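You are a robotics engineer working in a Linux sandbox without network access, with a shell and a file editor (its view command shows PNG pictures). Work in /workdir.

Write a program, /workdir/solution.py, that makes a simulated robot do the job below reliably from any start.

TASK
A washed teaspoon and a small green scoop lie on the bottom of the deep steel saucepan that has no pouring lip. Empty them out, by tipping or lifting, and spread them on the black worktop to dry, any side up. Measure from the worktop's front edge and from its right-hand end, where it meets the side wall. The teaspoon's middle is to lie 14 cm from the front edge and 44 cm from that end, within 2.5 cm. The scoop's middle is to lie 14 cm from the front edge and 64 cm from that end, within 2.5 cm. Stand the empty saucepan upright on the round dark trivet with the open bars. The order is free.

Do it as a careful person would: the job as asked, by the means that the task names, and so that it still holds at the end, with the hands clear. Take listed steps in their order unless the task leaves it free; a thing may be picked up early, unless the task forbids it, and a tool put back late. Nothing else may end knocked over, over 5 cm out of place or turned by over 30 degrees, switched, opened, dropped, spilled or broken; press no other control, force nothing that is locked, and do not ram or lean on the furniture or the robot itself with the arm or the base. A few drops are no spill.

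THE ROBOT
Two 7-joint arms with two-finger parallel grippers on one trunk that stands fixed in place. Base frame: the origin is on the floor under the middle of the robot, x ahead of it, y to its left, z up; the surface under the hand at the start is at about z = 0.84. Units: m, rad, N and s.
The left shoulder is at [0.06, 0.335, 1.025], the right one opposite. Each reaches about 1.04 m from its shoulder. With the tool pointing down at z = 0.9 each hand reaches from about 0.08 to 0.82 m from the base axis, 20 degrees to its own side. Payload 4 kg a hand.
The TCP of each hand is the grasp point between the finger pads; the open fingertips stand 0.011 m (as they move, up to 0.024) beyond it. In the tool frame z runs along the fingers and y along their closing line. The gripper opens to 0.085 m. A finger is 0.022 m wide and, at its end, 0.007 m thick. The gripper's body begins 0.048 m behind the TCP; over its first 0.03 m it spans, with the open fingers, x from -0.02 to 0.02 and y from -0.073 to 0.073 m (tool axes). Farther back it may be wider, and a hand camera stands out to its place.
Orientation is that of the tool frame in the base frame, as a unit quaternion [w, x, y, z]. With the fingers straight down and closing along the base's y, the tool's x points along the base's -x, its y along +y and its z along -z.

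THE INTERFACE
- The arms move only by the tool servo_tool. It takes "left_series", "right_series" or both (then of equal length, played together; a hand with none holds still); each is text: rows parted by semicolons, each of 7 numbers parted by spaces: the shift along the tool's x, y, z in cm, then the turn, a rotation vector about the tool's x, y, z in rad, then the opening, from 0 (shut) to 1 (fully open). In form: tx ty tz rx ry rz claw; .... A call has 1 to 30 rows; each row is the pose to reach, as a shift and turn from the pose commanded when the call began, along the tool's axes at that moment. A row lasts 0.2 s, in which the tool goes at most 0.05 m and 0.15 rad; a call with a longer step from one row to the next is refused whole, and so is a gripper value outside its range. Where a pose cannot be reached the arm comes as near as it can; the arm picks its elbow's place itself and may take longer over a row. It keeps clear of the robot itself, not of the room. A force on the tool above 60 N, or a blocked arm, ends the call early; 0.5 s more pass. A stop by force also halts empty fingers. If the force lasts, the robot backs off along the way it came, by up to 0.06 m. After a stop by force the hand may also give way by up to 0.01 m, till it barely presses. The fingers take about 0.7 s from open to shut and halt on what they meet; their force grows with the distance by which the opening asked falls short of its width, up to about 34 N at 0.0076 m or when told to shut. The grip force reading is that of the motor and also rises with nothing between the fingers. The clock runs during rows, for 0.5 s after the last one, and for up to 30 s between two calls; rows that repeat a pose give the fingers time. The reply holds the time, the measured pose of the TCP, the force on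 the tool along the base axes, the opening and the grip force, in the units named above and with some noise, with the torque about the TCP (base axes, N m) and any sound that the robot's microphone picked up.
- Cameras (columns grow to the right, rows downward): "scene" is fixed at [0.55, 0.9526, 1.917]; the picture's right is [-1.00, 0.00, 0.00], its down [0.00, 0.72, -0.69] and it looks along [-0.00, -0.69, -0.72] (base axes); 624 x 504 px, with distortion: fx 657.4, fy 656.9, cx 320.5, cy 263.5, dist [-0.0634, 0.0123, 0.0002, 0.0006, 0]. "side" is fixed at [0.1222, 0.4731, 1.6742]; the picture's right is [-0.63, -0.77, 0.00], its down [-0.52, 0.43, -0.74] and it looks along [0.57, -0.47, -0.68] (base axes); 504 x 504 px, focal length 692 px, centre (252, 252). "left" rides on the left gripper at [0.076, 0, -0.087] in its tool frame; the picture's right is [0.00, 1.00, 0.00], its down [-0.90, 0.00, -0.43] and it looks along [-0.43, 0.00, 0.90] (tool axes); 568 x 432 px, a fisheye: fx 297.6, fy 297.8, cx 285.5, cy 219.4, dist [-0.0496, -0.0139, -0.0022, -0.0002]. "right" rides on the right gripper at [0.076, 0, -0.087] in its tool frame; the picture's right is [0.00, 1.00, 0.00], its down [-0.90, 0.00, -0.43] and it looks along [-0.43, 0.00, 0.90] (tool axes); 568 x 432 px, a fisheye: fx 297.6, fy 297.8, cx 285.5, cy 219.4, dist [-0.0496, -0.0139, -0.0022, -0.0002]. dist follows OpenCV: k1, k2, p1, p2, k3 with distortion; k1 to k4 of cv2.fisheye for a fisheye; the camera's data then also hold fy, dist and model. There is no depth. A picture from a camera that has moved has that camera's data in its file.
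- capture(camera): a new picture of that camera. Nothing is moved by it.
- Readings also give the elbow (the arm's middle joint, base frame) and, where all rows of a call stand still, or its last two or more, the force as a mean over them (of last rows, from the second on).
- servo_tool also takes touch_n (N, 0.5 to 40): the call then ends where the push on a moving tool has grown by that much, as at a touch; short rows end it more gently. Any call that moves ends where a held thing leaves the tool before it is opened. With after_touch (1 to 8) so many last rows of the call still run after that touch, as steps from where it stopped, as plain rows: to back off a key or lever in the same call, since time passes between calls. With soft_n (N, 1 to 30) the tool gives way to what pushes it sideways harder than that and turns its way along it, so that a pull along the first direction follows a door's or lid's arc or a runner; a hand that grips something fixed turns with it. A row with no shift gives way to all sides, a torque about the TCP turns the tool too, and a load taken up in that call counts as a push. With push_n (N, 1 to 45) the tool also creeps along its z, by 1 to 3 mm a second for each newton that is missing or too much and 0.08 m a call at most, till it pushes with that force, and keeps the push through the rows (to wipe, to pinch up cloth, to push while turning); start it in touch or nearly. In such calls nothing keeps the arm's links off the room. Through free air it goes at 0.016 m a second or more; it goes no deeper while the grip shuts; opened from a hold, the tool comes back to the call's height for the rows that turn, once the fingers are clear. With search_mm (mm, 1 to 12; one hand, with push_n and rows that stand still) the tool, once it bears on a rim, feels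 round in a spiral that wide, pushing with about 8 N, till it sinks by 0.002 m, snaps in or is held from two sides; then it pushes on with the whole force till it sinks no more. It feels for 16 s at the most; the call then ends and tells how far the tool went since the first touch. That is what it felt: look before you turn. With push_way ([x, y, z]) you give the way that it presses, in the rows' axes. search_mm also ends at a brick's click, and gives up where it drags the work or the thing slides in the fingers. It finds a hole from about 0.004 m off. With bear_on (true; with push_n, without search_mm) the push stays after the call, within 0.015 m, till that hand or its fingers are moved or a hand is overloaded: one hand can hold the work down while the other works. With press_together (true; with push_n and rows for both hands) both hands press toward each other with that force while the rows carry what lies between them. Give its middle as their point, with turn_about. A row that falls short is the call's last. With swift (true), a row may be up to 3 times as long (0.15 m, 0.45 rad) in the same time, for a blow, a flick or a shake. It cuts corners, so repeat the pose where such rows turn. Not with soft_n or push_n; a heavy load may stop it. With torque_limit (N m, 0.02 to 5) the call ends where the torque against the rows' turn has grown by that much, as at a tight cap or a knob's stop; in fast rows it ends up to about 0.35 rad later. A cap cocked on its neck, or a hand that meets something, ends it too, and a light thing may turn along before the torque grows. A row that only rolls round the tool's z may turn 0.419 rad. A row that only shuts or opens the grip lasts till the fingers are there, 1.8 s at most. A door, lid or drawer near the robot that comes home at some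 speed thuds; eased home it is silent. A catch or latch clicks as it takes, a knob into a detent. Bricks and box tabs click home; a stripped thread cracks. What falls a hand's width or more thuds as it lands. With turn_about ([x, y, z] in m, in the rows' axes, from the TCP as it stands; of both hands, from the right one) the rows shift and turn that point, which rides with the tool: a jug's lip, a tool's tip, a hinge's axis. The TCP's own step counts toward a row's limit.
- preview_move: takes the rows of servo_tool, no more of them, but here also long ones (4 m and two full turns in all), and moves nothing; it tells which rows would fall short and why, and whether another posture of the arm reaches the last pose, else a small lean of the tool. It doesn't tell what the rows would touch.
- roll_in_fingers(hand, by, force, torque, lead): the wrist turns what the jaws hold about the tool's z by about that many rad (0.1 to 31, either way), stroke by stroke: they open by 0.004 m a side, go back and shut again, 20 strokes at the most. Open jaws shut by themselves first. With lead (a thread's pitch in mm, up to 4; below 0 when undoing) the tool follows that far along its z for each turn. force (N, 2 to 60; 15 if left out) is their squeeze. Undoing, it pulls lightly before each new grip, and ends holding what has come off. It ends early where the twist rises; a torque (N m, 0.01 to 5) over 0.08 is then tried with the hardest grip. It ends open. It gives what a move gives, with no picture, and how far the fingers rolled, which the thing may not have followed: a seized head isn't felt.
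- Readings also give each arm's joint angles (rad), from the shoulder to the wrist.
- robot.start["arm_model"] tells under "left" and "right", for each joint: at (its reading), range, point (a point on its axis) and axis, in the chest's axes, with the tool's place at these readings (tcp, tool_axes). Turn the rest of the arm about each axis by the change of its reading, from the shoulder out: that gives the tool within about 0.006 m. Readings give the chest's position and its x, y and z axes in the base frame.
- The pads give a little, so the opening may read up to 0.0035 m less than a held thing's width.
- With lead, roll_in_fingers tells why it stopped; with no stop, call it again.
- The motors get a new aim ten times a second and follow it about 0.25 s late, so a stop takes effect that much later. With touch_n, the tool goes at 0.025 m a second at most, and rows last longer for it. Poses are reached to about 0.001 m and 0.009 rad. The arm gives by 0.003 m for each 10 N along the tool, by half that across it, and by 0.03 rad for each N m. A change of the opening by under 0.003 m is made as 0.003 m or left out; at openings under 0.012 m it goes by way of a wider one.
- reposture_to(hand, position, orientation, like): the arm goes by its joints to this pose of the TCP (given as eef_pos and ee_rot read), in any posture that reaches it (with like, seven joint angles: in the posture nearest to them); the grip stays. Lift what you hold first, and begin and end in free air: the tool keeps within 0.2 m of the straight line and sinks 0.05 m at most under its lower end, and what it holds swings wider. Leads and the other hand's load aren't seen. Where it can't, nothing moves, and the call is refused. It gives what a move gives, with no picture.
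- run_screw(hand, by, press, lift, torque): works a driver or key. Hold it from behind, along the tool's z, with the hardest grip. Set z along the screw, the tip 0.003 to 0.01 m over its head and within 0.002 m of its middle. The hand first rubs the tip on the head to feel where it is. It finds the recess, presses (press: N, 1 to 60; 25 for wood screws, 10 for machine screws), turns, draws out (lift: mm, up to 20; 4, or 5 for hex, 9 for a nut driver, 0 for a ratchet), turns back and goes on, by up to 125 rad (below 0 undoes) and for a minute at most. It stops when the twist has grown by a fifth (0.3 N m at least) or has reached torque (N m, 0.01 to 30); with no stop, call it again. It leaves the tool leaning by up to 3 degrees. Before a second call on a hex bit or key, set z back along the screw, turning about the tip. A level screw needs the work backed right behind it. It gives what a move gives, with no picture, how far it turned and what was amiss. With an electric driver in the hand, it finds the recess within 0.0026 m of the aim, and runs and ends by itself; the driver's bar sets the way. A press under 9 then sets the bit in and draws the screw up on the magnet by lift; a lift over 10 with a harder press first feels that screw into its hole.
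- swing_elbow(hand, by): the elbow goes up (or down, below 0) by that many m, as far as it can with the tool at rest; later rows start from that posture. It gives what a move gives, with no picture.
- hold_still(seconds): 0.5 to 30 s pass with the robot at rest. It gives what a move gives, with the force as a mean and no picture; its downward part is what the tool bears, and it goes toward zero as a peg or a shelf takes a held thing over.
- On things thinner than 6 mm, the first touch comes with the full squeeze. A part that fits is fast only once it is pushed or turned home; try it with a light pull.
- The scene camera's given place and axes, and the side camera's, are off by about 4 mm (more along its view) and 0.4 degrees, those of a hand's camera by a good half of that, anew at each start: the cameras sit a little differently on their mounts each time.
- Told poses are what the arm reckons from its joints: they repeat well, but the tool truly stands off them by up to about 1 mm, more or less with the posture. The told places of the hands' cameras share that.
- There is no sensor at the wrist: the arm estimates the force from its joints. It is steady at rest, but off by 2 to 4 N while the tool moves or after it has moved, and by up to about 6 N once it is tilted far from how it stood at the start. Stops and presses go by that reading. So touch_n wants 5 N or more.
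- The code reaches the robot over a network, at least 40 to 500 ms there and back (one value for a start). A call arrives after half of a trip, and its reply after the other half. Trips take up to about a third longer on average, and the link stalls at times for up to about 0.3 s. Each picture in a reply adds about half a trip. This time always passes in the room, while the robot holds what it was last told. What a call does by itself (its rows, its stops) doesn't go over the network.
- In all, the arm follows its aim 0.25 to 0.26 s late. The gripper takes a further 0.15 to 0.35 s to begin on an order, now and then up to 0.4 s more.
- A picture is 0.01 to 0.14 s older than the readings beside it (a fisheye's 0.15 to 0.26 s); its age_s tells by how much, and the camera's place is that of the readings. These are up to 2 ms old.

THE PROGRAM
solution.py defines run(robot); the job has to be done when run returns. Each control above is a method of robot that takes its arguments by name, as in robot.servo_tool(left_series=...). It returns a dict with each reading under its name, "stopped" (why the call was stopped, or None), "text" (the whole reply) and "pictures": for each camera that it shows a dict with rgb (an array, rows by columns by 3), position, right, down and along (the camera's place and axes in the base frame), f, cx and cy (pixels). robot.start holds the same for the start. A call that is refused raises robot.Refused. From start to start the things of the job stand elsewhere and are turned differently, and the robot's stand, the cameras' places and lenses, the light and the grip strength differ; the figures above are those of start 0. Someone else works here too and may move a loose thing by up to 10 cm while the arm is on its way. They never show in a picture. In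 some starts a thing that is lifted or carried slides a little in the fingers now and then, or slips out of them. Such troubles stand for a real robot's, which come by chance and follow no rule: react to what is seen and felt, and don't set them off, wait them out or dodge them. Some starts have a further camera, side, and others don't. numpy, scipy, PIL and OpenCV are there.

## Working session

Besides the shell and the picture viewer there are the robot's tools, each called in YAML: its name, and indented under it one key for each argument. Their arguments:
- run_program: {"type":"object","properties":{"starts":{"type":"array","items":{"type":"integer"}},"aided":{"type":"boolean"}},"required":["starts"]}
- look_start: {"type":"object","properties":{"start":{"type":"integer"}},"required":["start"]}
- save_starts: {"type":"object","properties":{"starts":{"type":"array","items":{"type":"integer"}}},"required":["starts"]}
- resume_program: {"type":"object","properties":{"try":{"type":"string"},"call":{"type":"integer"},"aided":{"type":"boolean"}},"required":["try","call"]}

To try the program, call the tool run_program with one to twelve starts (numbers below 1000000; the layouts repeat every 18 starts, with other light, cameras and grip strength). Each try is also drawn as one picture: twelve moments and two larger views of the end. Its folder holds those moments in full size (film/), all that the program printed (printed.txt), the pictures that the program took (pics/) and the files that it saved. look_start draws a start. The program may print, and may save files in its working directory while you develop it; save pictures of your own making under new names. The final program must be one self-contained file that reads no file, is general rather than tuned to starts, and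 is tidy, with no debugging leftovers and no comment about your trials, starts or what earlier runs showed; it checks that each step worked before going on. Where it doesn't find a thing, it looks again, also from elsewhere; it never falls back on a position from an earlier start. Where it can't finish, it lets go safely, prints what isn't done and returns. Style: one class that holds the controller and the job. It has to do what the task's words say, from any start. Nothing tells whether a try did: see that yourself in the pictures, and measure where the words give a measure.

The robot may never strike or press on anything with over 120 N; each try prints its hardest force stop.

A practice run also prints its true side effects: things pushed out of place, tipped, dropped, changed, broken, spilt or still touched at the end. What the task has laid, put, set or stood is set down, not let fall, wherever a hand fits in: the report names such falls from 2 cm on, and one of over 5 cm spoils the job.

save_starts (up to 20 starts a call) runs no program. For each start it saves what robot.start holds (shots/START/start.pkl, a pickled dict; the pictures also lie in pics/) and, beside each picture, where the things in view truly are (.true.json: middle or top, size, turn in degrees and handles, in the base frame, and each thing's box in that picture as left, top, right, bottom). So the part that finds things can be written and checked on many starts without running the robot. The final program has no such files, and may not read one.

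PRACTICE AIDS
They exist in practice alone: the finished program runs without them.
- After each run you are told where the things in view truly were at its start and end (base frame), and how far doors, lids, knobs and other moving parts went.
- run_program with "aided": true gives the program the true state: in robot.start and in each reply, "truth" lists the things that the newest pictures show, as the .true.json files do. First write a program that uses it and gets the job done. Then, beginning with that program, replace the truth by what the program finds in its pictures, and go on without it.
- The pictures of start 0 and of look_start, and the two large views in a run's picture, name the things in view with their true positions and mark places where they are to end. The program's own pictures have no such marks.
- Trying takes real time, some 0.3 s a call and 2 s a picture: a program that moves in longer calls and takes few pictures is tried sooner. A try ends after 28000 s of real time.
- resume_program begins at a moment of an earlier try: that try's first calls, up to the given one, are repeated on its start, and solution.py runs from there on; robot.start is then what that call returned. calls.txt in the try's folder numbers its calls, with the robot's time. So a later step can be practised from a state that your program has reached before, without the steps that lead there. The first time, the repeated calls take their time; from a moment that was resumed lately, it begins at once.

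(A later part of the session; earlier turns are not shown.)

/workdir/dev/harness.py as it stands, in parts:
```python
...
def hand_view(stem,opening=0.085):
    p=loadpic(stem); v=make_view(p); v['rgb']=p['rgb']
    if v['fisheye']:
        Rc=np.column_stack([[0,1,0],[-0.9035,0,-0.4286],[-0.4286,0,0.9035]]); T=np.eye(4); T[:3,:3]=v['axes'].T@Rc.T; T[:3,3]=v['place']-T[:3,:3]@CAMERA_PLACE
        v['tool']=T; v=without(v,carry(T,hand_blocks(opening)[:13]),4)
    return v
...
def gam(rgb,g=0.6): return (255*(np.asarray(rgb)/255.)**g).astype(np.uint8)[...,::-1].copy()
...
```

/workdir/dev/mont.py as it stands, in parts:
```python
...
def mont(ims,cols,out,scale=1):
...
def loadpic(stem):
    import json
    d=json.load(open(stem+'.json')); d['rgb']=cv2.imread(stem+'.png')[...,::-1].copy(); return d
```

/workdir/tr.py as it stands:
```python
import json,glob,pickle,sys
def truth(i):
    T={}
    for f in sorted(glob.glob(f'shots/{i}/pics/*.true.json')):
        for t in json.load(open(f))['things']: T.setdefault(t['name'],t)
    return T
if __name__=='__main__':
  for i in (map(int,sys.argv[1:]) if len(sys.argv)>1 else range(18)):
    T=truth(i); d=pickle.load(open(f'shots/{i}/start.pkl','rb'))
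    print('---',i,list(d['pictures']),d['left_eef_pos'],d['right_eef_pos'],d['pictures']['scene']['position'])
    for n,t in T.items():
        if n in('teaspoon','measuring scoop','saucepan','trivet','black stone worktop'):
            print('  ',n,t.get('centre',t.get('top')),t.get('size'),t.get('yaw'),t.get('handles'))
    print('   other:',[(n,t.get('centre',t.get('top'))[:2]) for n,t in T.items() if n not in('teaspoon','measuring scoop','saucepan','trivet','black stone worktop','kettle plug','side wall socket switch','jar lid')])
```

```bash
cd /workdir; cut -c1-260 runs/011_start0/log.txt; ls runs/011_start0 runs/011_start0/pics | head -80
```

```text
   detect pan #None [0.691 0.162 0.836] sure True err [ 1. 12. -4. -0.]
   detect pan #None [0.694 0.152 0.83 ] sure False err [  4.   2. -10.  -0.]
   detect pan #None [0.689 0.148 0.839] sure False err [ -1.  -2.  -1. 168.]
   detect pan #None None sure False err None
   detect trivet #None [ 0.909 -0.038  0.858] sure True err [-1. 16.  0. -1.]
   detect trivet #None [ 0.908 -0.047  0.858] sure True err [-2.  7.  0.  0.]
   detect trivet #None None sure False err None
   detect trivet #None None sure False err None
#1 t12.4 repos l  p[0.329 0.49  1.15 ] F[0.8 0.7 0.1] M[-0.29 -0.15  0.07] w0.0851 q[-0.3  -0.01  0.24  1.53  0.    1.62  0.02] None []
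#2 t16.1 repos r  p[ 0.468 -0.23   1.135] F[-0.9  2.  -0.2] M[-0.39 -0.07 -0.07] w0.0851 q[ 0.07  0.22  0.04  1.35 -0.28  1.56  1.54] None []
#3 snap right look/survey eye[ 0.469 -0.18   1.239] pan[0.773 0.15  0.889]y0.0t0 trivet[ 0.91  -0.054  0.849]y1.0t0 teaspoon[0.71  0.15  0.852]y-90.0t0 scoop[0.66  0.176 0.854]y-90.0t0
#4 t17.9 repos l  p[0.329 0.49  1.15 ] F[0.9 0.1 0.4] M[-0.17 -0.2  -0.04] w0.0851 q[-0.3  -0.01  0.23  1.53  0.    1.62  0.02] None []
#5 t21.0 repos r  p[ 0.513 -0.265  1.136] F[-1.5  0.8 -1.3] M[-0.32 -0.3  -0.26] w0.0851 q[ 0.01  0.19  0.    1.39 -0.2   1.37  0.8 ] None []
#6 snap right look/survey eye[ 0.549 -0.231  1.24 ] pan[0.773 0.15  0.889]y0.0t0 trivet[ 0.91  -0.054  0.849]y1.0t0 teaspoon[0.71  0.15  0.852]y-90.0t0 scoop[0.66  0.176 0.854]y-90.0t0
#7 t22.6 repos l  p[0.329 0.49  1.15 ] F[ 1.1  0.1 -0.1] M[-0.17 -0.16 -0.05] w0.0851 q[-0.3  -0.01  0.23  1.53  0.    1.62  0.02] None []
#8 t25.2 repos r  p[ 0.823 -0.087  0.987] F[-2.3 -1.  -0.9] M[-0.07 -0.44 -0.13] w0.0851 q[ 0.25  0.85  0.01  0.92 -0.25  0.78  0.4 ] None []
#9 snap right look/find eye[ 0.833 -0.083  1.102] pan[0.773 0.15  0.889]y0.0t0 trivet[ 0.91  -0.054  0.849]y1.0t0 teaspoon[0.71  0.15  0.852]y-90.0t0 scoop[0.66  0.176 0.854]y-90.0t0
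   detect trivet #9 [ 0.908 -0.053  0.858] sure True err [-2.  1.  0. -3.]
#10 t29.4 repos r  p[ 0.372 -0.335  1.15 ] F[-0.2 -0.3 -0.9] M[-0.12  0.01 -0.08] w0.0851 q[ 0.05 -0.01  0.08  1.53 -0.    1.61  0.02] None []
#11 t31.6 repos l  p[0.649 0.185 1.032] F[1.3 0.  0.5] M[-0.32  0.06  0.07] w0.0851 q[ 0.19  0.55 -0.    1.2  -0.09  1.14  0.36] None []
#12 snap left look/find eye[0.692 0.162 1.136] pan[0.773 0.15  0.889]y0.0t0 trivet[ 0.91  -0.054  0.849]y1.0t0 teaspoon[0.71  0.15  0.852]y-90.0t0 scoop[0.66  0.176 0.854]y-90.0t0
   detect pan #12 [0.689 0.154 0.836] sure True err [-1.  4. -4. -0.]
   detect teaspoon #12 [0.711 0.159 0.845] sure True err [ 9. -1.  0.  0.]
   detect scoop #12 [0.659 0.18  0.845] sure True err [ 4.  1.  0. -0.]
#12 fetch teaspoon/l tilt6 ln-6 o25 w7 gap12
#13 t38.0 repos l  p[0.708 0.159 0.983] F[ 2.1 -1.5  0.1] M[-0.16  0.34  0.11] w0.0851 q[ 0.26  0.88 -0.02  0.7   0.05  1.46  1.29] None []
#14 t39.4 servo l  p[0.708 0.16  0.983] F[ 2.1 -1.5  0.1] M[-0.16  0.33  0.1 ] w0.0248 q[ 0.26  0.88 -0.02  0.7   0.05  1.46  1.29] None ["left joints allow a turn about the tool's z of: [1.92, -4.712]"]
#15 snap left check_pan/fetch eye[0.7   0.084 1.07 ] pan[0.773 0.15  0.889]y0.0t0 trivet[ 0.91  -0.054  0.849]y1.0t0 teaspoon[0.71  0.15  0.852]y-90.0t0 scoop[0.66  0.176 0.854]y-90.0t0
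   detect teaspoon #15 [0.712 0.155 0.845] sure True err [ 5. -2.  0.  0.]
#16 t46.6 servo l 8 p[0.708 0.16  0.877] F[ 0.9 -1.6 -0.6] M[0.16 0.02 0.2 ] w0.0248 q[ 0.26  0.94 -0.03  0.92  0.06  1.19  1.28] None ["left joints allow a turn about the tool's z of: [2.094, -4.712]"]
#17 t48.7 servo l 6 p[0.708 0.161 0.87 ] F[ 0.8 -1.1  3.3] M[0.16 0.01 0.02] w0.0248 q[ 0.25  0.94 -0.03  0.94  0.06  1.17  1.28] None ["left joints allow a turn about the tool's z of: [2.094, -4.712]"]
#18 t49.6 servo l  p[0.708 0.16  0.874] F[ 0.5 -0.4 -0.2] M[ 0.08 -0.15 -0.08] w0.0248 q[ 0.26  0.93 -0.03  0.94  0.06  1.16  1.27] None ["left joints allow a turn about the tool's z of: [2.094, -4.712]"]
#19 t50.5 servo l  p[0.708 0.161 0.871] F[ 0.2 -0.4 -0.2] M[ 0.14 -0.1   0.1 ] w0.0248 q[ 0.25  0.94 -0.03  0.93  0.06  1.18  1.28] None ["left joints allow a turn about the tool's z of: [2.094, -4.712]"]
#20 t51.9 servo l  p[0.708 0.161 0.871] F[ 0.3 -0.4  0. ] M[ 0.13 -0.09  0.11] w0.0073 q[ 0.25  0.94 -0.03  0.93  0.06  1.18  1.28] None ["left joints allow a turn about the tool's z of: [2.094, -4.712]"]
#21 t54.2 servo l  p[0.708 0.16  0.983] F[ 1.5 -0.3 -0.2] M[-0.02  0.24 -0.15] w0.0073 q[ 0.26  0.88 -0.04  0.7   0.06  1.46  1.29] None ["left joints allow a turn about the tool's z of: [1.92, -4.712]"]
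#22 t58.7 servo l  p[ 0.488 -0.042  0.881] F[1.5 0.2 0.5] M[-0.16  0.39  0.03] w0.0073 q[ 0.73  0.7  -0.04  1.4   0.12  0.97  0.74] None ["left joints allow a turn about the tool's z of: [2.793, -4.538]"]
#23 t61.8 servo l 6 p[ 0.487 -0.041  0.866] F[ 1.4 -0.6  1.1] M[ 0.11  0.17 -0.02] w0.0073 q[ 0.73  0.72 -0.04  1.42  0.13  0.93  0.74] stopped in row 10 (left hand): the force on the tool changed by as much as was asked; the commanded pose now lies on the row
#24 t63.0 servo l  p[ 0.487 -0.041  0.866] F[ 1.6 -0.7  0.7] M[ 0.11  0.17 -0.02] w0.0248 q[ 0.73  0.72 -0.04  1.42  0.13  0.93  0.74] None ["left joints allow a turn about the tool's z of: [2.967, -4.538]"]
#25 t65.1 servo l  p[ 0.487 -0.04   0.978] F[ 0.9  0.  -0.3] M[-0.1   0.04 -0.13] w0.0248 q[ 0.72  0.61 -0.06  1.24  0.11  1.22  0.77] None ["left joints allow a turn about the tool's z of: [2.793, -4.538]"]
#26 t67.1 repos l  p[ 0.476 -0.003  0.996] F[ 0.2  0.2 -0.3] M[-0.14 -0.1   0.01] w0.0248 q[ 0.55  0.43 -0.03  1.51 -0.2   1.    0.83] None []
#27 t68.8 servo l  p[ 0.476 -0.003  0.996] F[ 0.2  0.1 -0.2] M[-0.14 -0.1   0.  ] w0.0848 q[ 0.55  0.43 -0.03  1.51 -0.2   1.    0.83] None ["left joints allow a turn about the tool's z of: [3.142, -4.538]"]
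#28 snap left look/find eye[ 0.489 -0.05   1.101] pan[0.773 0.15  0.889]y0.0t0 trivet[ 0.91  -0.054  0.849]y1.0t0 teaspoon[ 0.489 -0.052  0.847]y-91.0t0 scoop[0.66  0.176 0.854]y-90.0t0
   detect teaspoon #28 [ 0.492 -0.049  0.84 ] sure True err [ 3. -3.  0.  0.]
#29 t73.7 repos l  p[0.654 0.186 1.035] F[ 0.4 -1.4  0.5] M[0.02 0.02 0.12] w0.0848 q[ 0.15  0.58 -0.01  1.13 -0.17  1.21  0.67] None []
#30 snap left look/find eye[0.69  0.151 1.141] pan[0.773 0.15  0.889]y0.0t0 trivet[ 0.91  -0.054  0.849]y1.0t0 teaspoon[ 0.489 -0.052  0.847]y-91.0t0 scoop[0.66  0.176 0.854]y-90.0t0
   detect pan #30 [0.691 0.154 0.837] sure True err [ 1.  4. -3.  0.]
   detect scoop #30 [0.661 0.18  0.845] sure True err [ 4. -1.  0. -0.]
#30 fetch scoop/l tilt12 ln12 o46 w28 gap7
#31 t77.7 repos l  p[0.664 0.152 0.985] F[ 0.3 -0.9  0.7] M[ 0.09 -0.08  0.08] w0.0848 q[ 0.2   1.03 -0.03  0.4  -0.14  1.86  0.72] None []
#32 t79.2 servo l  p[0.664 0.152 0.985] F[ 0.3 -0.9  0.7] M[ 0.08 -0.08  0.07] w0.0455 q[ 0.2   1.03 -0.03  0.4  -0.14  1.86  0.72] None ["left joints allow a turn about the tool's z of: [2.443, -3.84]"]
#33 snap left check_pan/fetch eye[0.722 0.101 1.071] pan[0.773 0.15  0.889]y0.0t0 trivet[ 0.91  -0.054  0.849]y1.0t0 teaspoon[ 0.489 -0.052  0.847]y-91.0t0 scoop[0.66  0.176 0.854]y-90.0t0
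   detect scoop #33 [0.66  0.18  0.845] sure True err [ 4.  0.  0. -1.]
#34 t84.9 servo l 8 p[0.663 0.153 0.88 ] F[ 0.4 -0.6 -0.2] M[-0.2   0.01  0.15] w0.0455 q[ 0.2   1.04 -0.03  0.71 -0.12  1.54  0.77] None ["left joints allow a turn about the tool's z of: [2.443, -4.014]"]
#35 t87.2 servo l 6 p[0.665 0.153 0.871] F[-0.2  0.3  3.9] M[-0.11 -0.03  0.05] w0.0459 q[ 0.2   1.04 -0.03  0.73 -0.12  1.51  0.76] None ["left joints allow a turn about the tool's z of: [2.443, -4.014]"]
#36 t88.1 servo l  p[0.664 0.153 0.873] F[ 0.3 -0.8 -0.2] M[-0.04 -0.03 -0.01] w0.0455 q[ 0.2   1.04 -0.04  0.72 -0.12  1.52  0.76] None ["left joints allow a turn about the tool's z of: [2.443, -4.014]"]
#37 t89.0 servo l  p[0.663 0.153 0.873] F[ 0.2 -0.6 -0.3] M[-0.06  0.    0.01] w0.0455 q[ 0.2   1.04 -0.04  0.73 -0.12  1.52  0.77] None ["left joints allow a turn about the tool's z of: [2.443, -4.014]"]
#38 t90.5 servo l  p[0.663 0.153 0.874] F[ 0.  -0.5  0.2] M[ 0.03 -0.05 -0.02] w0.0281 q[ 0.2   1.04 -0.04  0.72 -0.12  1.52  0.77] None ["left joints allow a turn about the tool's z of: [2.443, -4.014]"]
#39 t92.7 servo l  p[0.663 0.152 0.983] F[-0.5 -0.1 -0.5] M[-0.05 -0.13  0.03] w0.0281 q[ 0.2   1.03 -0.04  0.41 -0.13  1.85  0.71] None ["left joints allow a turn about the tool's z of: [2.443, -3.84]"]
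#40 t95.8 servo l  p[0.493 0.125 0.885] F[-0.5 -1.3  1.2] M[-0.02 -0.16 -0.08] w0.0281 q[ 0.29  0.64 -0.06  1.52 -0.15  1.11  0.7 ] None ["left joints allow a turn about the tool's z of: [3.316, -4.538]"]
#41 t98.7 servo l 6 p[0.492 0.126 0.869] F[-0.9 -0.7  1.2] M[ 0.01 -0.25 -0.01] w0.0277 q[ 0.29  0.66 -0.06  1.54 -0.15  1.07  0.71] stopped in row 11 (left hand): the force on the tool changed by as much as was asked; the commanded pose now lies on the row's 
#42 t100.0 servo l  p[0.492 0.126 0.869] F[-0.8 -0.8  0.6] M[ 0.   -0.24 -0.01] w0.0465 q[ 0.29  0.66 -0.06  1.54 -0.15  1.07  0.71] None ["left joints allow a turn about the tool's z of: [3.316, -4.538]"]
#43 t101.8 servo l  p[0.492 0.125 0.98 ] F[ 0.  -0.8  0. ] M[ 0.02 -0.02 -0.15] w0.0465 q[ 0.29  0.55 -0.07  1.36 -0.14  1.37  0.66] None ["left joints allow a turn about the tool's z of: [3.316, -4.363]"]
#44 t104.0 repos l  p[0.464 0.192 0.996] F[-0.4  0.1  1.3] M[-0.15 -0.07  0.16] w0.0465 q[ 0.16  0.21 -0.02  1.83 -0.25  0.94  1.  ] None []
#45 t105.5 servo l  p[0.464 0.192 0.996] F[-0.2  0.   1.4] M[-0.14 -0.06  0.16] w0.0851 q[ 0.16  0.21 -0.02  1.83 -0.25  0.94  1.  ] None ["left joints allow a turn about the tool's z of: [3.491, -4.887]"]
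#46 snap left look/find eye[0.489 0.149 1.101] pan[0.773 0.15  0.889]y0.0t0 trivet[ 0.91  -0.054  0.849]y1.0t0 teaspoon[ 0.489 -0.052  0.847]y-91.0t0 scoop[0.49  0.149 0.849]y-91.0t0
   detect scoop #46 [0.491 0.151 0.84 ] sure True err [ 2. -1.  0. -0.]
#47 t108.7 repos l  p[0.647 0.175 1.036] F[ 0.9 -1.   1.2] M[ 0.   -0.01 -0.09] w0.0851 q[ 0.22  0.54 -0.    1.19 -0.09  1.15  0.34] None []
#48 snap left look/find eye[0.69  0.151 1.141] pan[0.773 0.15  0.889]y0.0t0 trivet[ 0.91  -0.054  0.849]y1.0t0 teaspoon[ 0.489 -0.052  0.847]y-91.0t0 scoop[0.49  0.149 0.849]y-91.0t0
   detect pan #48 [0.689 0.154 0.837] sure True err [-1.  4. -3. -0.]
#48 turn/l at-170 tilt12 by-147 to[0.69 0.15]
#49 t117.4 repos l  p[0.607 0.135 0.975] F[0.4 0.8 1.3] M[-0.4   0.22  0.07] w0.0851 q[ 0.45  0.8   0.05  0.89  0.14  1.56 -2.17] None []
#50 t119.1 servo l  p[0.607 0.135 0.975] F[0.4 0.7 1.3] M[-0.38  0.21  0.07] w0.0363 q[ 0.45  0.8   0.05  0.89  0.14  1.56 -2.17] None ["left joints allow a turn about the tool's z of: [5.585, -1.047]"]
#51 snap left check_pan/turn_pan eye[0.598 0.19  1.077] pan[0.773 0.15  0.889]y0.0t0 trivet[ 0.91  -0.054  0.849]y1.0t0 teaspoon[ 0.489 -0.052  0.847]y-91.0t0 scoop[0.49  0.149 0.849]y-91.0t0
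#52 t123.3 servo l 8 p[0.606 0.135 0.905] F[ 1.  -1.   0.5] M[0.13 0.14 0.05] w0.0363 q[ 0.44  0.84  0.03  1.04  0.15  1.38 -2.21] None ["left joints allow a turn about the tool's z of: [5.76, -1.396]"]
#53 snap left turn_pan/turn_pan eye[0.597 0.191 1.006] pan[0.773 0.15  0.889]y0.0t0 trivet[ 0.91  -0.054  0.849]y1.0t0 teaspoon[ 0.489 -0.052  0.847]y-91.0t0 scoop[0.49  0.149 0.849]y-91.0t0
#54 t125.1 servo l  p[0.607 0.136 0.906] F[1.3 0.1 2.4] M[ 0.34 -0.76  0.24] w0.004 q[ 0.45  0.83  0.04  1.06  0.16  1.36 -2.22] None ["left joints allow a turn about the tool's z of: [5.76, -1.396]"]
#55 t126.6 servo l  p[0.605 0.135 0.923] F[ 1.  -1.8 -7.4] M[-0.16  0.71 -0.22] w0.0036 q[ 0.43  0.86  0.02  0.96  0.14  1.48 -2.17] None ["left joints allow a turn about the tool's z of: [5.585, -1.047]"]
#56 t133.2 servo l  p[0.688 0.235 0.931] F[ 1.6 -0.5 -5.3] M[0.45 0.11 0.11] w0.004 q[-0.04  0.74 -0.42  1.23  0.41  1.02 -0.47] None ["left joints allow a turn about the tool's z of: [3.84, -3.316]"]
#57 t136.9 servo l  p[0.751 0.207 0.926] F[ 0.8 -0.2 -6.2] M[ 0.09 -0.57  0.01] w0.004 q[-0.08  1.02 -0.65  0.74  0.44  1.32  0.5 ] None ["left joints allow a turn about the tool's z of: [2.618, -3.84]"]
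#58 t139.2 servo l 8 p[0.752 0.207 0.919] F[ 0.8 -1.8 -5.3] M[ 0.26 -0.33  0.04] w0.004 q[-0.07  1.04 -0.64  0.7   0.43  1.35  0.52] stopped in row 8 (left hand): the force on the tool changed by as much as was asked; the commanded pose now lies on the row's l
#59 t140.6 servo l  p[0.751 0.206 0.919] F[1.1 0.1 0.2] M[-0.32  0.01  0.15] w0.036 q[-0.08  1.03 -0.64  0.74  0.44  1.31  0.5 ] None ["left joints allow a turn about the tool's z of: [2.618, -3.84]"]
#60 t142.1 servo l  p[0.752 0.207 0.975] F[-0.1 -0.1 -0.2] M[-0.15 -0.21  0.01] w0.036 q[-0.05  0.99 -0.64  0.62  0.42  1.44  0.52] None ["left joints allow a turn about the tool's z of: [2.618, -3.84]"]
#61 t144.7 repos l  p[0.654 0.185 1.036] F[ 1.1 -0.2  1.8] M[-0.06  0.18  0.02] w0.036 q[ 0.15  0.58 -0.01  1.13 -0.16  1.22  0.66] None []
#62 t146.6 servo l  p[0.655 0.185 1.036] F[ 0.9 -0.3  1.7] M[-0.06  0.13  0.01] w0.0851 q[ 0.15  0.58 -0.01  1.12 -0.16  1.22  0.66] None ["left joints allow a turn about the tool's z of: [2.967, -4.014]"]
#63 snap left look/find eye[0.69  0.15  1.141] pan[0.628 0.101 0.889]y-146.0t0 trivet[ 0.91  -0.054  0.849]y1.0t0 teaspoon[ 0.489 -0.052  0.847]y-91.0t0 scoop[0.49  0.149 0.849]y-91.0t0
   detect pan #63 [0.698 0.151 0.837] sure True err [-3. -2. -3. -0.]
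#63 carry/l by-24
#64 t150.8 repos l  p[0.644 0.154 1.059] F[1.1 0.8 1.4] M[-0.45  0.24  0.  ] w0.0851 q[ 0.43  0.56  0.02  1.1   0.26  1.25 -0.22] None []
#65 t154.3 repos l  p[0.545 0.097 1.009] F[2.9 1.4 1. ] M[-0.31  0.32  0.15] w0.0851 q[ 0.72  0.55 -0.06  1.39  0.62  1.28 -1.1 ] None []
#66 t157.7 repos l  p[0.586 0.072 0.996] F[1.3 1.2 0.9] M[-0.33  0.14  0.15] w0.0851 q[ 0.89  0.63  0.03  1.52  0.98  1.13 -1.97] None []
#67 t159.0 servo l  p[0.585 0.072 0.996] F[1.4 0.9 0.9] M[-0.35  0.11  0.15] w0.0653 q[ 0.89  0.63  0.03  1.52  0.98  1.13 -1.97] None ["left joints allow a turn about the tool's z of: [5.061, -2.618]"]
#68 snap left check_pan/carry_pan eye[0.571 0.062 1.111] pan[0.628 0.101 0.889]y-146.0t0 trivet[ 0.91  -0.054  0.849]y1.0t0 teaspoon[ 0.489 -0.052  0.847]y-91.0t0 scoop[0.49  0.149 0.849]y-91.0t0
#69 t163.0 servo l 8 p[0.584 0.072 0.925] F[2.3 1.8 0.3] M[-0.26  0.2   0.33] w0.0653 q[ 0.91  0.73  0.06  1.59  1.04  1.02 -2.13] None ["left joints allow a turn about the tool's z of: [5.236, -2.618]"]
#70 snap left check_pan/carry_pan eye[0.57  0.062 1.04 ] pan[0.628 0.101 0.889]y-146.0t0 trivet[ 0.91  -0.054  0.849]y1.0t0 teaspoon[ 0.489 -0.052  0.847]y-91.0t0 scoop[0.49  0.149 0.849]y-91.0t0
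#71 t165.2 servo l  p[0.585 0.072 0.926] F[2.2 2.2 0.5] M[-0.26  0.07  0.29] w0.0201 q[ 0.91  0.73  0.06  1.59  1.04  1.03 -2.13] None ["left joints allow a turn about the tool's z of: [5.236, -2.618]"]
#72 t167.3 servo l  p[0.586 0.072 0.961] F[2.7 1.  0.7] M[-0.31  0.22  0.15] w0.0 q[ 0.89  0.67  0.04  1.56  1.    1.06 -2.04] stopped in row 6 (left hand): the held thing left the tool; the commanded pose is now the measured one ["left joints allow a turn abo
#72 STOP stopped in row 6 (left hand): the held thing left the tool; the commanded pose is now the measured one
LET GO the left hand stopped short (stopped in row 6 (left hand): the held thing left the tool; the commanded pose is now the measured one)
#73 t168.5 hold_ r  p[ 0.373 -0.334  1.15 ] F[-0.4 -0.3 -1.3] M[-0.11 -0.02 -0.11] w0.0851 q[ 0.05 -0.    0.08  1.53 -0.    1.61  0.02] None []
#74 t170.4 servo l 20 p[0.585 0.072 0.99 ] F[ 1.7  2.6 -0.3] M[-0.37  0.12 -0.05] w0.0 q[ 0.89  0.63  0.04  1.53  0.98  1.11 -1.97] None ["left joints allow a turn about the tool's z of: [5.061, -2.618]"]
#75 t171.6 hold_ r  p[ 0.373 -0.334  1.15 ] F[-0.4 -0.3 -1.3] M[-0.12 -0.01 -0.1 ] w0.0851 q[ 0.05 -0.    0.08  1.53 -0.    1.61  0.02] None []
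#76 t175.0 repos l  p[0.571 0.054 1.031] F[2.2 1.5 1.1] M[-0.31  0.26  0.15] w0.0 q[ 0.71  0.49 -0.04  1.4   0.56  1.08 -1.19] None []
#77 t178.1 repos l  p[0.577 0.163 1.002] F[1.3 0.5 0.7] M[-0.38  0.17  0.01] w0.0 q[ 0.41  0.54 -0.05  1.3   0.26  1.24 -0.44] None []
#78 t181.2 repos l  p[0.653 0.172 1.036] F[0.8 0.6 1.6] M[-0.27  0.11 -0.14] w0.0 q[ 0.2   0.56 -0.04  1.17 -0.06  1.15  0.31] None []
#79 t182.8 servo l  p[0.653 0.172 1.036] F[0.8 0.6 1.6] M[-0.26  0.11 -0.13] w0.0848 q[ 0.2   0.56 -0.04  1.17 -0.06  1.15  0.31] None ["left joints allow a turn about the tool's z of: [3.316, -3.84]"]
#80 snap left look/find eye[0.696 0.148 1.141] pan[0.624 0.092 0.889]y-146.0t0 trivet[ 0.91  -0.054  0.849]y1.0t0 teaspoon[ 0.489 -0.052  0.847]y-91.0t0 scoop[0.49  0.149 0.849]y-91.0t0
   detect pan #80 [0.692 0.142 0.837] sure True err [-2. -3. -3.  1.]
#80 carry/l by-24
#81 t186.8 repos l  p[0.584 0.161 1.006] F[ 1.5  0.3 -0.6] M[-0.28  0.09  0.1 ] w0.0848 q[ 0.43  0.49 -0.05  1.39  0.32  1.12 -0.45] None []
#82 t189.9 repos l  p[0.604 0.141 0.996] F[ 1.4 -0.4  0.4] M[-0.29 -0.12  0.04] w0.0848 q[ 0.6   0.56 -0.01  1.4   0.6   1.11 -1.19] None []
#83 t192.9 repos l  p[0.581 0.063 0.996] F[2.8 2.6 0.5] M[-0.42  0.36  0.05] w0.0848 q[ 0.9   0.63  0.02  1.5   0.97  1.15 -1.97] None []
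#84 t194.3 servo l  p[0.581 0.063 0.996] F[3.  2.4 0.3] M[-0.42  0.36  0.06] w0.0647 q[ 0.9   0.63  0.02  1.5   0.97  1.15 -1.96] None ["left joints allow a turn about the tool's z of: [5.061, -2.618]"]
#85 snap left check_pan/carry_pan eye[0.567 0.054 1.111] pan[0.624 0.092 0.889]y-146.0t0 trivet[ 0.91  -0.054  0.849]y1.0t0 teaspoon[ 0.489 -0.052  0.847]y-91.0t0 scoop[0.49  0.149 0.849]y-91.0t0
#86 t198.5 servo l 8 p[0.581 0.064 0.926] F[0.8 1.2 0.5] M[-0.46  0.03  0.32] w0.0647 q[ 0.92  0.74  0.06  1.58  1.03  1.04 -2.13] None ["left joints allow a turn about the tool's z of: [5.236, -2.443]"]
#87 snap left check_pan/carry_pan eye[0.566 0.053 1.041] pan[0.624 0.092 0.889]y-146.0t0 trivet[ 0.91  -0.054  0.849]y1.0t0 teaspoon[ 0.489 -0.052  0.847]y-91.0t0 scoop[0.49  0.149 0.849]y-91.0t0
#88 t200.6 servo l  p[0.581 0.064 0.926] F[0.3 1.7 0.7] M[-0.58 -0.12  0.52] w0.0201 q[ 0.92  0.74  0.06  1.57  1.03  1.04 -2.13] None ["left joints allow a turn about the tool's z of: [5.236, -2.443]"]
#89 t202.4 servo l  p[0.581 0.062 0.959] F[ 2.1  0.9 -4.9] M[-0.82  0.7   0.15] w0.0201 q[ 0.91  0.68  0.04  1.55  1.    1.08 -2.04] None ["left joints allow a turn about the tool's z of: [5.236, -2.618]"]
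#90 t206.5 servo l  p[ 0.665 -0.     0.961] F[ 2.   1.9 -3.6] M[-0.77  1.09  0.11] w0.0201 q[ 0.84  0.8   0.02  1.29  1.03  1.   -1.82] None ["left joints allow a turn about the tool's z of: [4.887, -2.443]"]
#91 snap left carry_pan/carry_pan eye[ 0.648 -0.007  1.076] pan[0.713 0.018 0.922]y-157.0t1 trivet[ 0.91  -0.054  0.849]y1.0t0 teaspoon[ 0.489 -0.052  0.847]y-91.0t0 scoop[0.49  0.149 0.849]y-91.0t0
#92 t210.5 servo l  p[ 0.777 -0.077  0.96 ] F[-1.   1.7  0.2] M[-0.08 -0.06  0.37] w0.0195 q[ 0.72  1.02 -0.08  0.83  0.97  0.92 -1.39] None ["left joints allow a turn about the tool's z of: [4.538, -1.745]"]
#93 snap left carry_pan/carry_pan eye[ 0.759 -0.079  1.075] pan[ 0.825 -0.071  0.914]y-170.0t3 trivet[ 0.91  -0.054  0.849]y1.0t0 teaspoon[ 0.489 -0.052  0.847]y-91.0t0 scoop[0.49  0.149 0.849]y-91.0t0
#94 t213.7 servo l 7 p[ 0.778 -0.079  0.952] F[0.9 2.  1.9] M[-0.43  0.1   0.1 ] w0.0195 q[ 0.71  1.03 -0.09  0.85  0.99  0.91 -1.4 ] stopped in row 11 (left hand): the force on the tool changed by as much as was asked; the commanded pose now lies on the row's
#95 t215.9 servo l  p[ 0.778 -0.078  0.951] F[1.5 1.8 1.7] M[-0.46  0.34  0.2 ] w0.0653 q[ 0.71  1.03 -0.09  0.85  0.99  0.91 -1.41] None ["left joints allow a turn about the tool's z of: [4.538, -1.745]"]
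#96 t217.6 servo l  p[ 0.777 -0.078  1.014] F[3.1 2.  1.2] M[-0.4   0.47 -0.05] w0.0653 q[ 0.71  0.99 -0.12  0.73  0.93  1.02 -1.27] None ["left joints allow a turn about the tool's z of: [4.363, -1.92]"]
#97 t220.7 repos l  p[0.789 0.037 0.997] F[1.1 0.2 1.6] M[-0.21  0.1   0.19] w0.0653 q[ 0.52  0.98 -0.06  0.61  0.5   1.19 -0.64] None []
#98 t223.5 repos l  p[ 0.775 -0.014  0.986] F[0.7 1.1 0.9] M[-0.27  0.01  0.03] w0.0653 q[ 0.43  0.98 -0.1   0.56  0.12  1.17 -0.04] None []
#99 t226.1 repos l  p[0.83  0.026 1.026] F[0.5 0.8 1.7] M[-0.23  0.04  0.  ] w0.0653 q[ 0.26  0.99 -0.01  0.5  -0.32  1.11  0.59] None []
#100 t227.4 servo l  p[0.83  0.026 1.025] F[0.6 1.4 1.8] M[-0.22  0.05  0.06] w0.0851 q[ 0.26  1.   -0.01  0.5  -0.32  1.11  0.58] None ["left joints allow a turn about the tool's z of: [2.618, -3.665]"]
#101 snap left look/find eye[0.838 0.019 1.14 ] pan[ 0.827 -0.072  0.907]y-170.0t0 trivet[ 0.91  -0.054  0.849]y1.0t0 teaspoon[ 0.489 -0.052  0.847]y-91.0t0 scoop[0.49  0.149 0.849]y-91.0t0
   detect pan #101 [ 0.909 -0.055  0.853] sure False err [-1. -2. -5.  1.]
#102 t231.8 repos l  p[ 0.513 -0.009  0.996] F[ 1.3 -1.   1.6] M[0.14 0.07 0.1 ] w0.0851 q[ 0.48  0.65 -0.03  1.13 -0.26  1.38  1.65] None []
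#103 snap left look/find eye[ 0.49  -0.051  1.1  ] pan[ 0.827 -0.072  0.907]y-170.0t0 trivet[ 0.91  -0.054  0.849]y1.0t0 teaspoon[ 0.489 -0.052  0.847]y-91.0t0 scoop[0.49  0.149 0.849]y-91.0t0
   detect teaspoon #103 [ 0.49  -0.051  0.84 ] sure True err [ 1. -1.  0.  0.]
#104 t236.7 repos l  p[0.503 0.198 0.996] F[-0.4 -0.5  1.9] M[-0.06 -0.37  0.16] w0.0851 q[ 0.12  0.43  0.02  1.51 -0.29  1.26  1.83] None []
#105 snap left look/find eye[0.491 0.15  1.101] pan[ 0.827 -0.072  0.907]y-170.0t0 trivet[ 0.91  -0.054  0.849]y1.0t0 teaspoon[ 0.489 -0.052  0.847]y-91.0t0 scoop[0.49  0.149 0.849]y-91.0t0
   detect scoop #105 [0.492 0.149 0.84 ] sure True err [-0. -2.  0. -1.]
#106 t243.1 repos l  p[0.329 0.491 1.15 ] F[ 0.6 -0.2 -0.5] M[-0.28 -0.14 -0.25] w0.0851 q[-0.39 -0.01  0.15  1.53  0.    1.62  0.02] None []
runs/011_start0:
calls.txt
film
film.png
log.pkl
log.txt
pics
printed.txt
solution.py

runs/011_start0/pics:
000_left.json
000_left.png
000_right.json
000_right.png
000_scene.json
000_scene.png
000_side.json
000_side.png
004_right.json
004_right.png
008_right.json
008_right.png
012_right.json
012_right.png
016_left.json
016_left.png
020_left.json
020_left.png
037_left.json
037_left.png
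040_left.json
040_left.png
044_left.json
044_left.png
061_left.json
061_left.png
064_left.json
064_left.png
068_left.json
068_left.png
070_left.json
070_left.png
083_left.json
083_left.png
090_left.json
090_left.png
092_left.json
092_left.png
104_left.json
104_left.png
110_left.json
110_left.png
112_left.json
112_left.png
117_left.json
117_left.png
119_left.json
119_left.png
129_left.json
129_left.png
131_left.json
131_left.png
133_left.json
133_left.png
```

```bash
cd /workdir; cat dev/harness.py; cat dev/fake.py; cat dev/mont.py
```

```text
import sys,pickle,glob,json,time; sys.path.insert(0,'/workdir/dev'); sys.path.insert(0,'/workdir')
for _f in sorted(glob.glob('/workdir/src/[a-y]_*.py')): exec(open(_f).read())
from mont import *
from tr import truth
np.set_printoptions(precision=4,suppress=True,linewidth=200)
def true_frame(T):
    w=T['black stone worktop']; return flat(*w['top'],np.radians(w['yaw']+90))@shift(-0.34,-0.89)
def true_pan(T):
    p=T['saucepan']; return flat(*p['centre'][:2],p['foot_top_z'][0],np.radians(p['yaw']))@shift(-0.083)
def true_trivet(T):
    p=T['trivet']; return flat(*p['centre'][:2],0.858,np.radians(p['yaw']))
def tool_of(d,h):
    q=d[h+'_ee_rot']; return pose(d[h+'_eef_pos'],Rotation.from_quat([*q[1:],q[0]]).as_rotvec())
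def start_views(i,cams=('left','right','scene','side')):
    d=pickle.load(open(f'/workdir/shots/{i}/start.pkl','rb')); V=[]
    for c in cams:
        if c not in d['pictures']: continue
        v=make_view(d['pictures'][c]); v['name']=c
        if c in HANDS: v=without(v,carry(tool_of(d,c),hand_blocks(0.085)[:13]),4)
        V.append(v)
    return d,V
def hand_view(stem,opening=0.085):
    p=loadpic(stem); v=make_view(p); v['rgb']=p['rgb']
    if v['fisheye']:
        Rc=np.column_stack([[0,1,0],[-0.9035,0,-0.4286],[-0.4286,0,0.9035]]); T=np.eye(4); T[:3,:3]=v['axes'].T@Rc.T; T[:3,3]=v['place']-T[:3,:3]@CAMERA_PLACE
        v['tool']=T; v=without(v,carry(T,hand_blocks(opening)[:13]),4)
    return v
def diff(A,B):
    D=np.linalg.inv(B)@A; return np.r_[D[:3,3]*1000,np.degrees(turn_of(D))].round(1)
SHOTS=list(range(36))+[52,70]
def draw(im,v,pts,col,r=1):
    px,ok=project(v,pts.reshape(-1,3))
    for p in px[ok]: cv2.circle(im,(int(round(p[0]*4)),int(round(p[1]*4))),r*2,col,-1,cv2.LINE_AA,2)
def gam(rgb,g=0.6): return (255*(np.asarray(rgb)/255.)**g).astype(np.uint8)[...,::-1].copy()
SPOON=np.vstack([s[0] for s in spoon_outlines()]); SCOOP=np.vstack([circle(0.014,0.012,20)-(0.026,0,0),vec(np.linspace(-0.01,0.04,10),0,0.012)])
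exec(open('/workdir/dev/harness.py').read())
class Refused(Exception): pass
class FakeRobot:
    Refused=Refused
    def __init__(s,i):
        s.start=pickle.load(open(f'/workdir/shots/{i}/start.pkl','rb')); s.st=dict(s.start); T=truth(i); s.T=T
        s.F=true_frame(T); s.P={'pan':true_pan(T),'trivet':true_trivet(T)}
        for n,m in (('teaspoon','teaspoon'),('scoop','measuring scoop')): s.P[n]=flat(*T[m]['centre'][:2],0.845,np.radians(T[m]['yaw']+180))
        s.held=None; s.t=0; s.log=[]; s.minwall=9
    def setq(s,h,q):
        T=s.job.chain(h,q)[0]; x,y,z,w=Rotation.from_matrix(T[:3,:3]).as_quat()
        s.st={**s.st,h+'_joint angles':q.tolist(),h+'_eef_pos':T[:3,3].tolist(),h+'_ee_rot':[w,x,y,z],'stopped':None}
        if s.held and s.held[0]==h:
            for n,rel in s.held[1].items(): s.P[n]=T@rel
    def hold_still(s,seconds): return s.st
    def reposture_to(s,hand,position,orientation,like):
        s.t+=0.5+np.abs(np.array(like)-s.st[hand+'_joint angles']).max()/0.33; s.setq(hand,np.array(like)); return s.st
    def servo_tool(s,left_series=None,right_series=None,touch_n=None):
        h='left' if left_series else 'right'; rows=np.array([[float(x) for x in r.split()] for r in (left_series or right_series).split(';')])
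        T0=tool_of(s.st,h); q=np.array(s.st[h+'_joint angles']); assert len(rows)<=30; prev=np.eye(4)
        for r in rows:
            P=pose(r[:3]/100,r[3:6]); D=np.linalg.inv(prev)@P; prev=P; assert np.linalg.norm(D[:3,3])<=0.05 and np.linalg.norm(turn_of(D))<=0.15
            s.t+=max(0.2,np.linalg.norm(D[:3,3])/0.025 if touch_n else 0)
            T=T0@P
            low=carry(T,hand_points(s.st[h+'_width']))[:,2].min()
            fl=0.845 if apart(T,s.P['pan'])<0.08 else 0.84
            if touch_n and low<fl: s.st={**s.st,'stopped':'touch'}; break
            q,e=s.job.solve(h,q,T,6); lim=s.job.arms[h]['range']
            if e>0.003 or (q<lim[:,0]).any() or (q>lim[:,1]).any(): print('   !!! servo trouble',e,q)
            s.setq(h,q)
        s.t+=0.8; w=rows[-1,6]*0.085; T=tool_of(s.st,h)
        if w==0 and not s.held:
            d=inside(s.P['pan'],T[:3,3]); n=None
            if d[2]>0.04: n,w='pan',(0.02 if np.hypot(*d[:2])>0.11 else 0.004)
            else:
                n=min(GOALS,key=lambda n:np.linalg.norm(inside(T,carry(s.P[n],vec(np.linspace(-.03,.03,13),0,0.008)))[:,:2],axis=1).min()); w=0.007 if n=='teaspoon' else (0.028 if inside(s.P[n],T[:3,3])[0]<-0.012 else 0.012)
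            ns=[n]+([m for m in GOALS if apart(s.P[m],s.P['pan'])<0.08] if n=='pan' else [])
            s.held=(h,{m:np.linalg.inv(T)@s.P[m] for m in ns},w)
        elif w==0: w=s.held[2]
        elif s.held and s.held[0]==h:
            for m in s.held[1]:
                z=(0.858 if apart(s.P[m],s.P['trivet'])<0.05 else 0.84) if m=='pan' else (0.845 if apart(s.P[m],s.P['pan'])<0.08 else 0.84)
                s.P[m]=flat(*s.P[m][:2,3],z,heading_of(s.P[m]))
            s.held=None
        s.st={**s.st,h+'_width':w}; return s.st
import __main__
class FakeJob(SaucepanJob):
    verbose=False
    def snap(s,c):
        s.robot.t+=0.3; v=dict(s.first_views[c][1]); v['place']=carry(s.tool(c),np.array([CAMERA_PLACE]))[0]; return v
    def detect(s,name,view,near=None,reach=.09):
        p=s.robot.P[name]
        return (p.copy(),True) if near is None or name in('pan','trivet') or apart(p,near)<reach+0.03 else (None,False)
    def check_pan(s,h): return s.snap(h)
    def note(s,t): s.robot.log.append(t)
    def fetch(s,name,hand,joints,path,opening,width):
        g=path[1]; s.note(f'{name}/{hand[0]} tilt{np.degrees(np.arccos(min(1,-g[2,2]))):.0f} ln{np.degrees(np.arcsin(g[2,1])):.0f} o{opening*1000:.0f} w{width*1000:.0f} gap{1000*pan_gap(s.places["pan"],carry(g,hand_points(opening))).min():.0f}'); super().fetch(name,hand,joints,path,opening,width)
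    def turn_pan(s,hand,joints,path,pan):
        d=inside(s.places['pan'],path[1][:3,3]); s.note(f'turn/{hand[0]} at{np.degrees(np.arctan2(d[1],d[0])):.0f} tilt{np.degrees(np.arccos(min(1,-path[1][2,2]))):.0f} by{np.degrees(wrap(heading_of(pan)-heading_of(s.places["pan"]))):.0f} sh{(inside(s.worktop,pan[:3,3])-inside(s.worktop,s.places["pan"][:3,3]))[:2].round(2)}'); super().turn_pan(hand,joints,path,pan)
    def carry_pan(s,hand,joints,path):
        s.note(f'carry/{hand[0]} by{np.degrees(wrap(heading_of(path[-1])-heading_of(path[0]))):.0f}'); super().carry_pan(hand,joints,path)
def fake(i,prep=None):
    global refine_worktop,clutter_gaps
    r=FakeRobot(i)
    if prep: prep(r)
    refine_worktop=lambda v,f:r.F
    def cg(views,w,p):
        g=inside(w,level_grid(w,(-0.3,DEPTH),(0,1.4),CELL)); x,y=g[...,0],g[...,1]
        taken=(np.hypot(x-0.295,y-0.898)<0.05)|(np.hypot(x-0.3,y-0.93)<0.05)|((abs(x-0.1)<0.085)&(abs(y-0.152)<0.085))
        if not views: taken&=False
        taken[-1,-1]=1
        return (distance_transform_edt(~taken)-1)*CELL
    clutter_gaps=cg
    j=FakeJob(r); r.job=j; t=time.time(); j.work()
    print(i,f'T{r.t:.0f} cpu{time.time()-t:.0f}',' | '.join(r.log),flush=True)
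    return j
if __name__=='__main__':
    for i in map(int,sys.argv[1:]): fake(i)
import cv2,sys,numpy as np
def mont(ims,cols,out,scale=1):
    ims=[cv2.resize(i,None,fx=scale,fy=scale,interpolation=cv2.INTER_CUBIC if scale>1 else cv2.INTER_AREA) if scale!=1 else i for i in ims]
    h=max(i.shape[0] for i in ims);w=max(i.shape[1] for i in ims)
    rows=(len(ims)+cols-1)//cols
    W=np.zeros((rows*(h+2),cols*(w+2),3),np.uint8)+128
    for k,i in enumerate(ims):
        if i.ndim==2:i=np.dstack([i]*3)
        W[k//cols*(h+2):k//cols*(h+2)+i.shape[0],k%cols*(w+2):k%cols*(w+2)+i.shape[1]]=i
    cv2.imwrite(out,W)
if __name__=='__main__':
    mont([cv2.imread(f) for f in sys.argv[4:]],int(sys.argv[1]),sys.argv[3],float(sys.argv[2]))
def loadpic(stem):
    import json
    d=json.load(open(stem+'.json')); d['rgb']=cv2.imread(stem+'.png')[...,::-1].copy(); return d
```

```bash
cd /workdir; P=runs/011_start0/pics; python3 - <<'E'
exec(open('/workdir/dev/harness.py').read())
P='/workdir/runs/011_start0/pics/'
mont([gam(loadpic(P+n+'_left')['rgb']) for n in ('068','070','110','112','117','119','129','131','133')],3,'/tmp/m.png',0.85)
E
```

```text
(no output)
```

View /tmp/m.png

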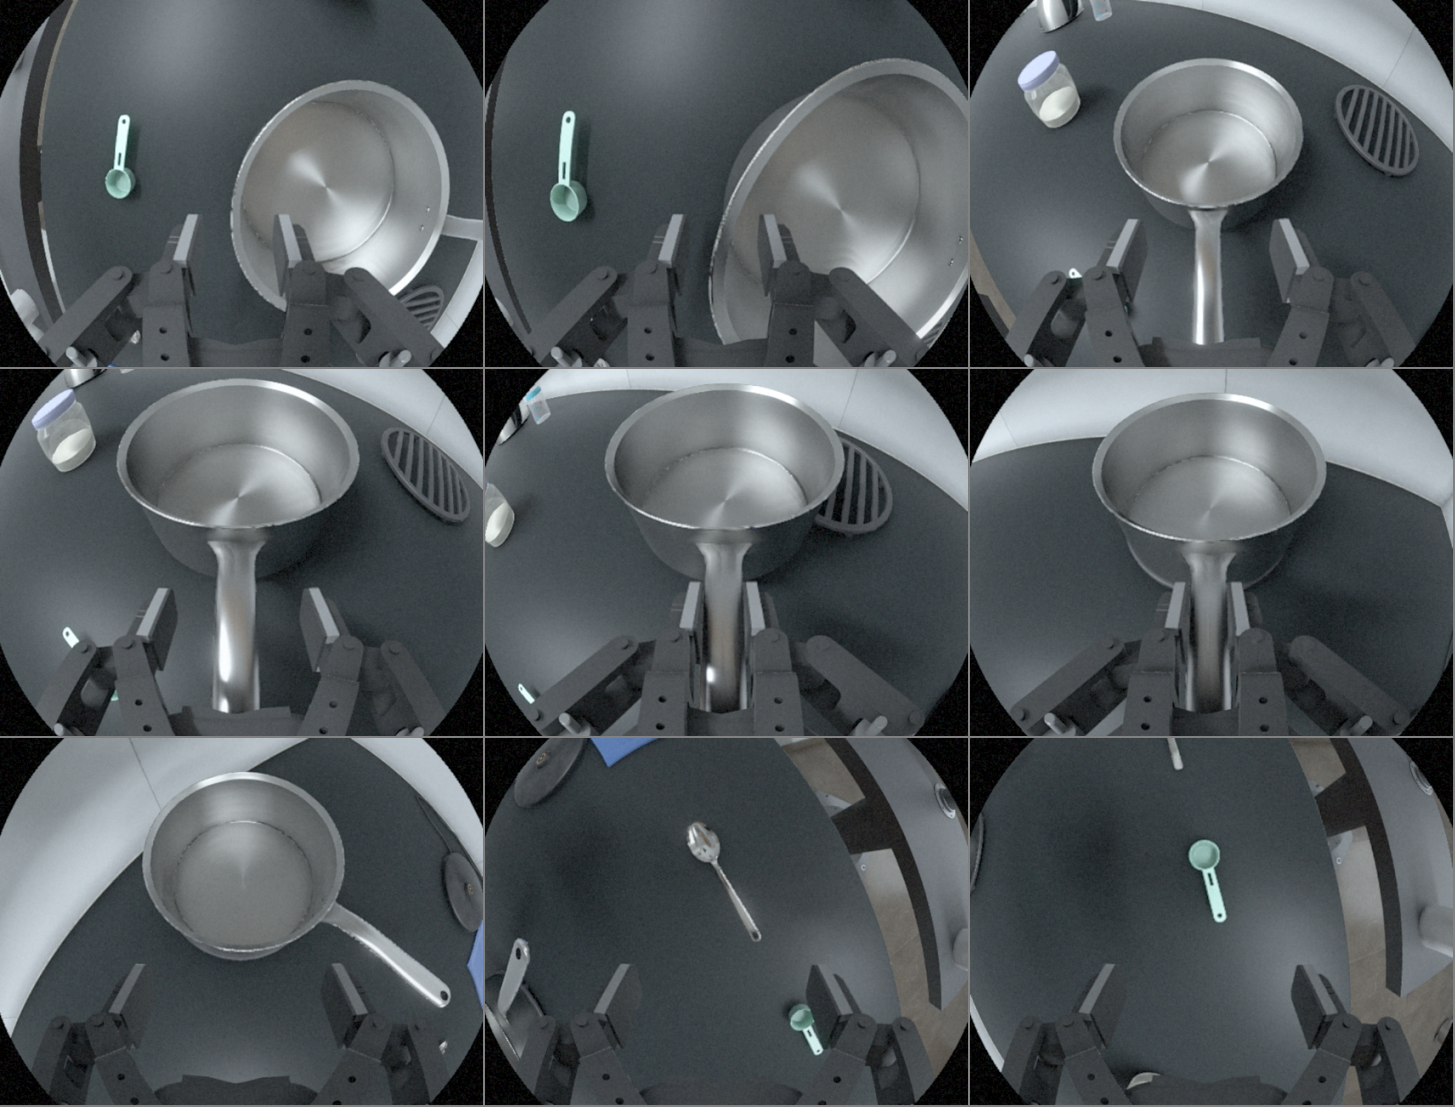

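```bash
cd /workdir; python3 - <<'E'
exec(open('/workdir/dev/harness.py').read())
P='/workdir/runs/011_start0/pics/'
ims=[]
for n,box in (('119',(150,150,420,300)),('129',(150,180,420,330)),('117',(150,150,420,300)),('112',(150,150,420,300))):
    v=hand_view(P+n+'_left',0.02); im=gam(v['rgb'],0.45)
    im=np.clip((im.astype(float)-60)*2,0,255).astype(np.uint8)
    a=im[box[1]:box[3],box[0]:box[2]].copy()
    ims.append(a)
mont(ims,2,'/tmp/m.png',2.6)
E
```

```text
(no output)
```

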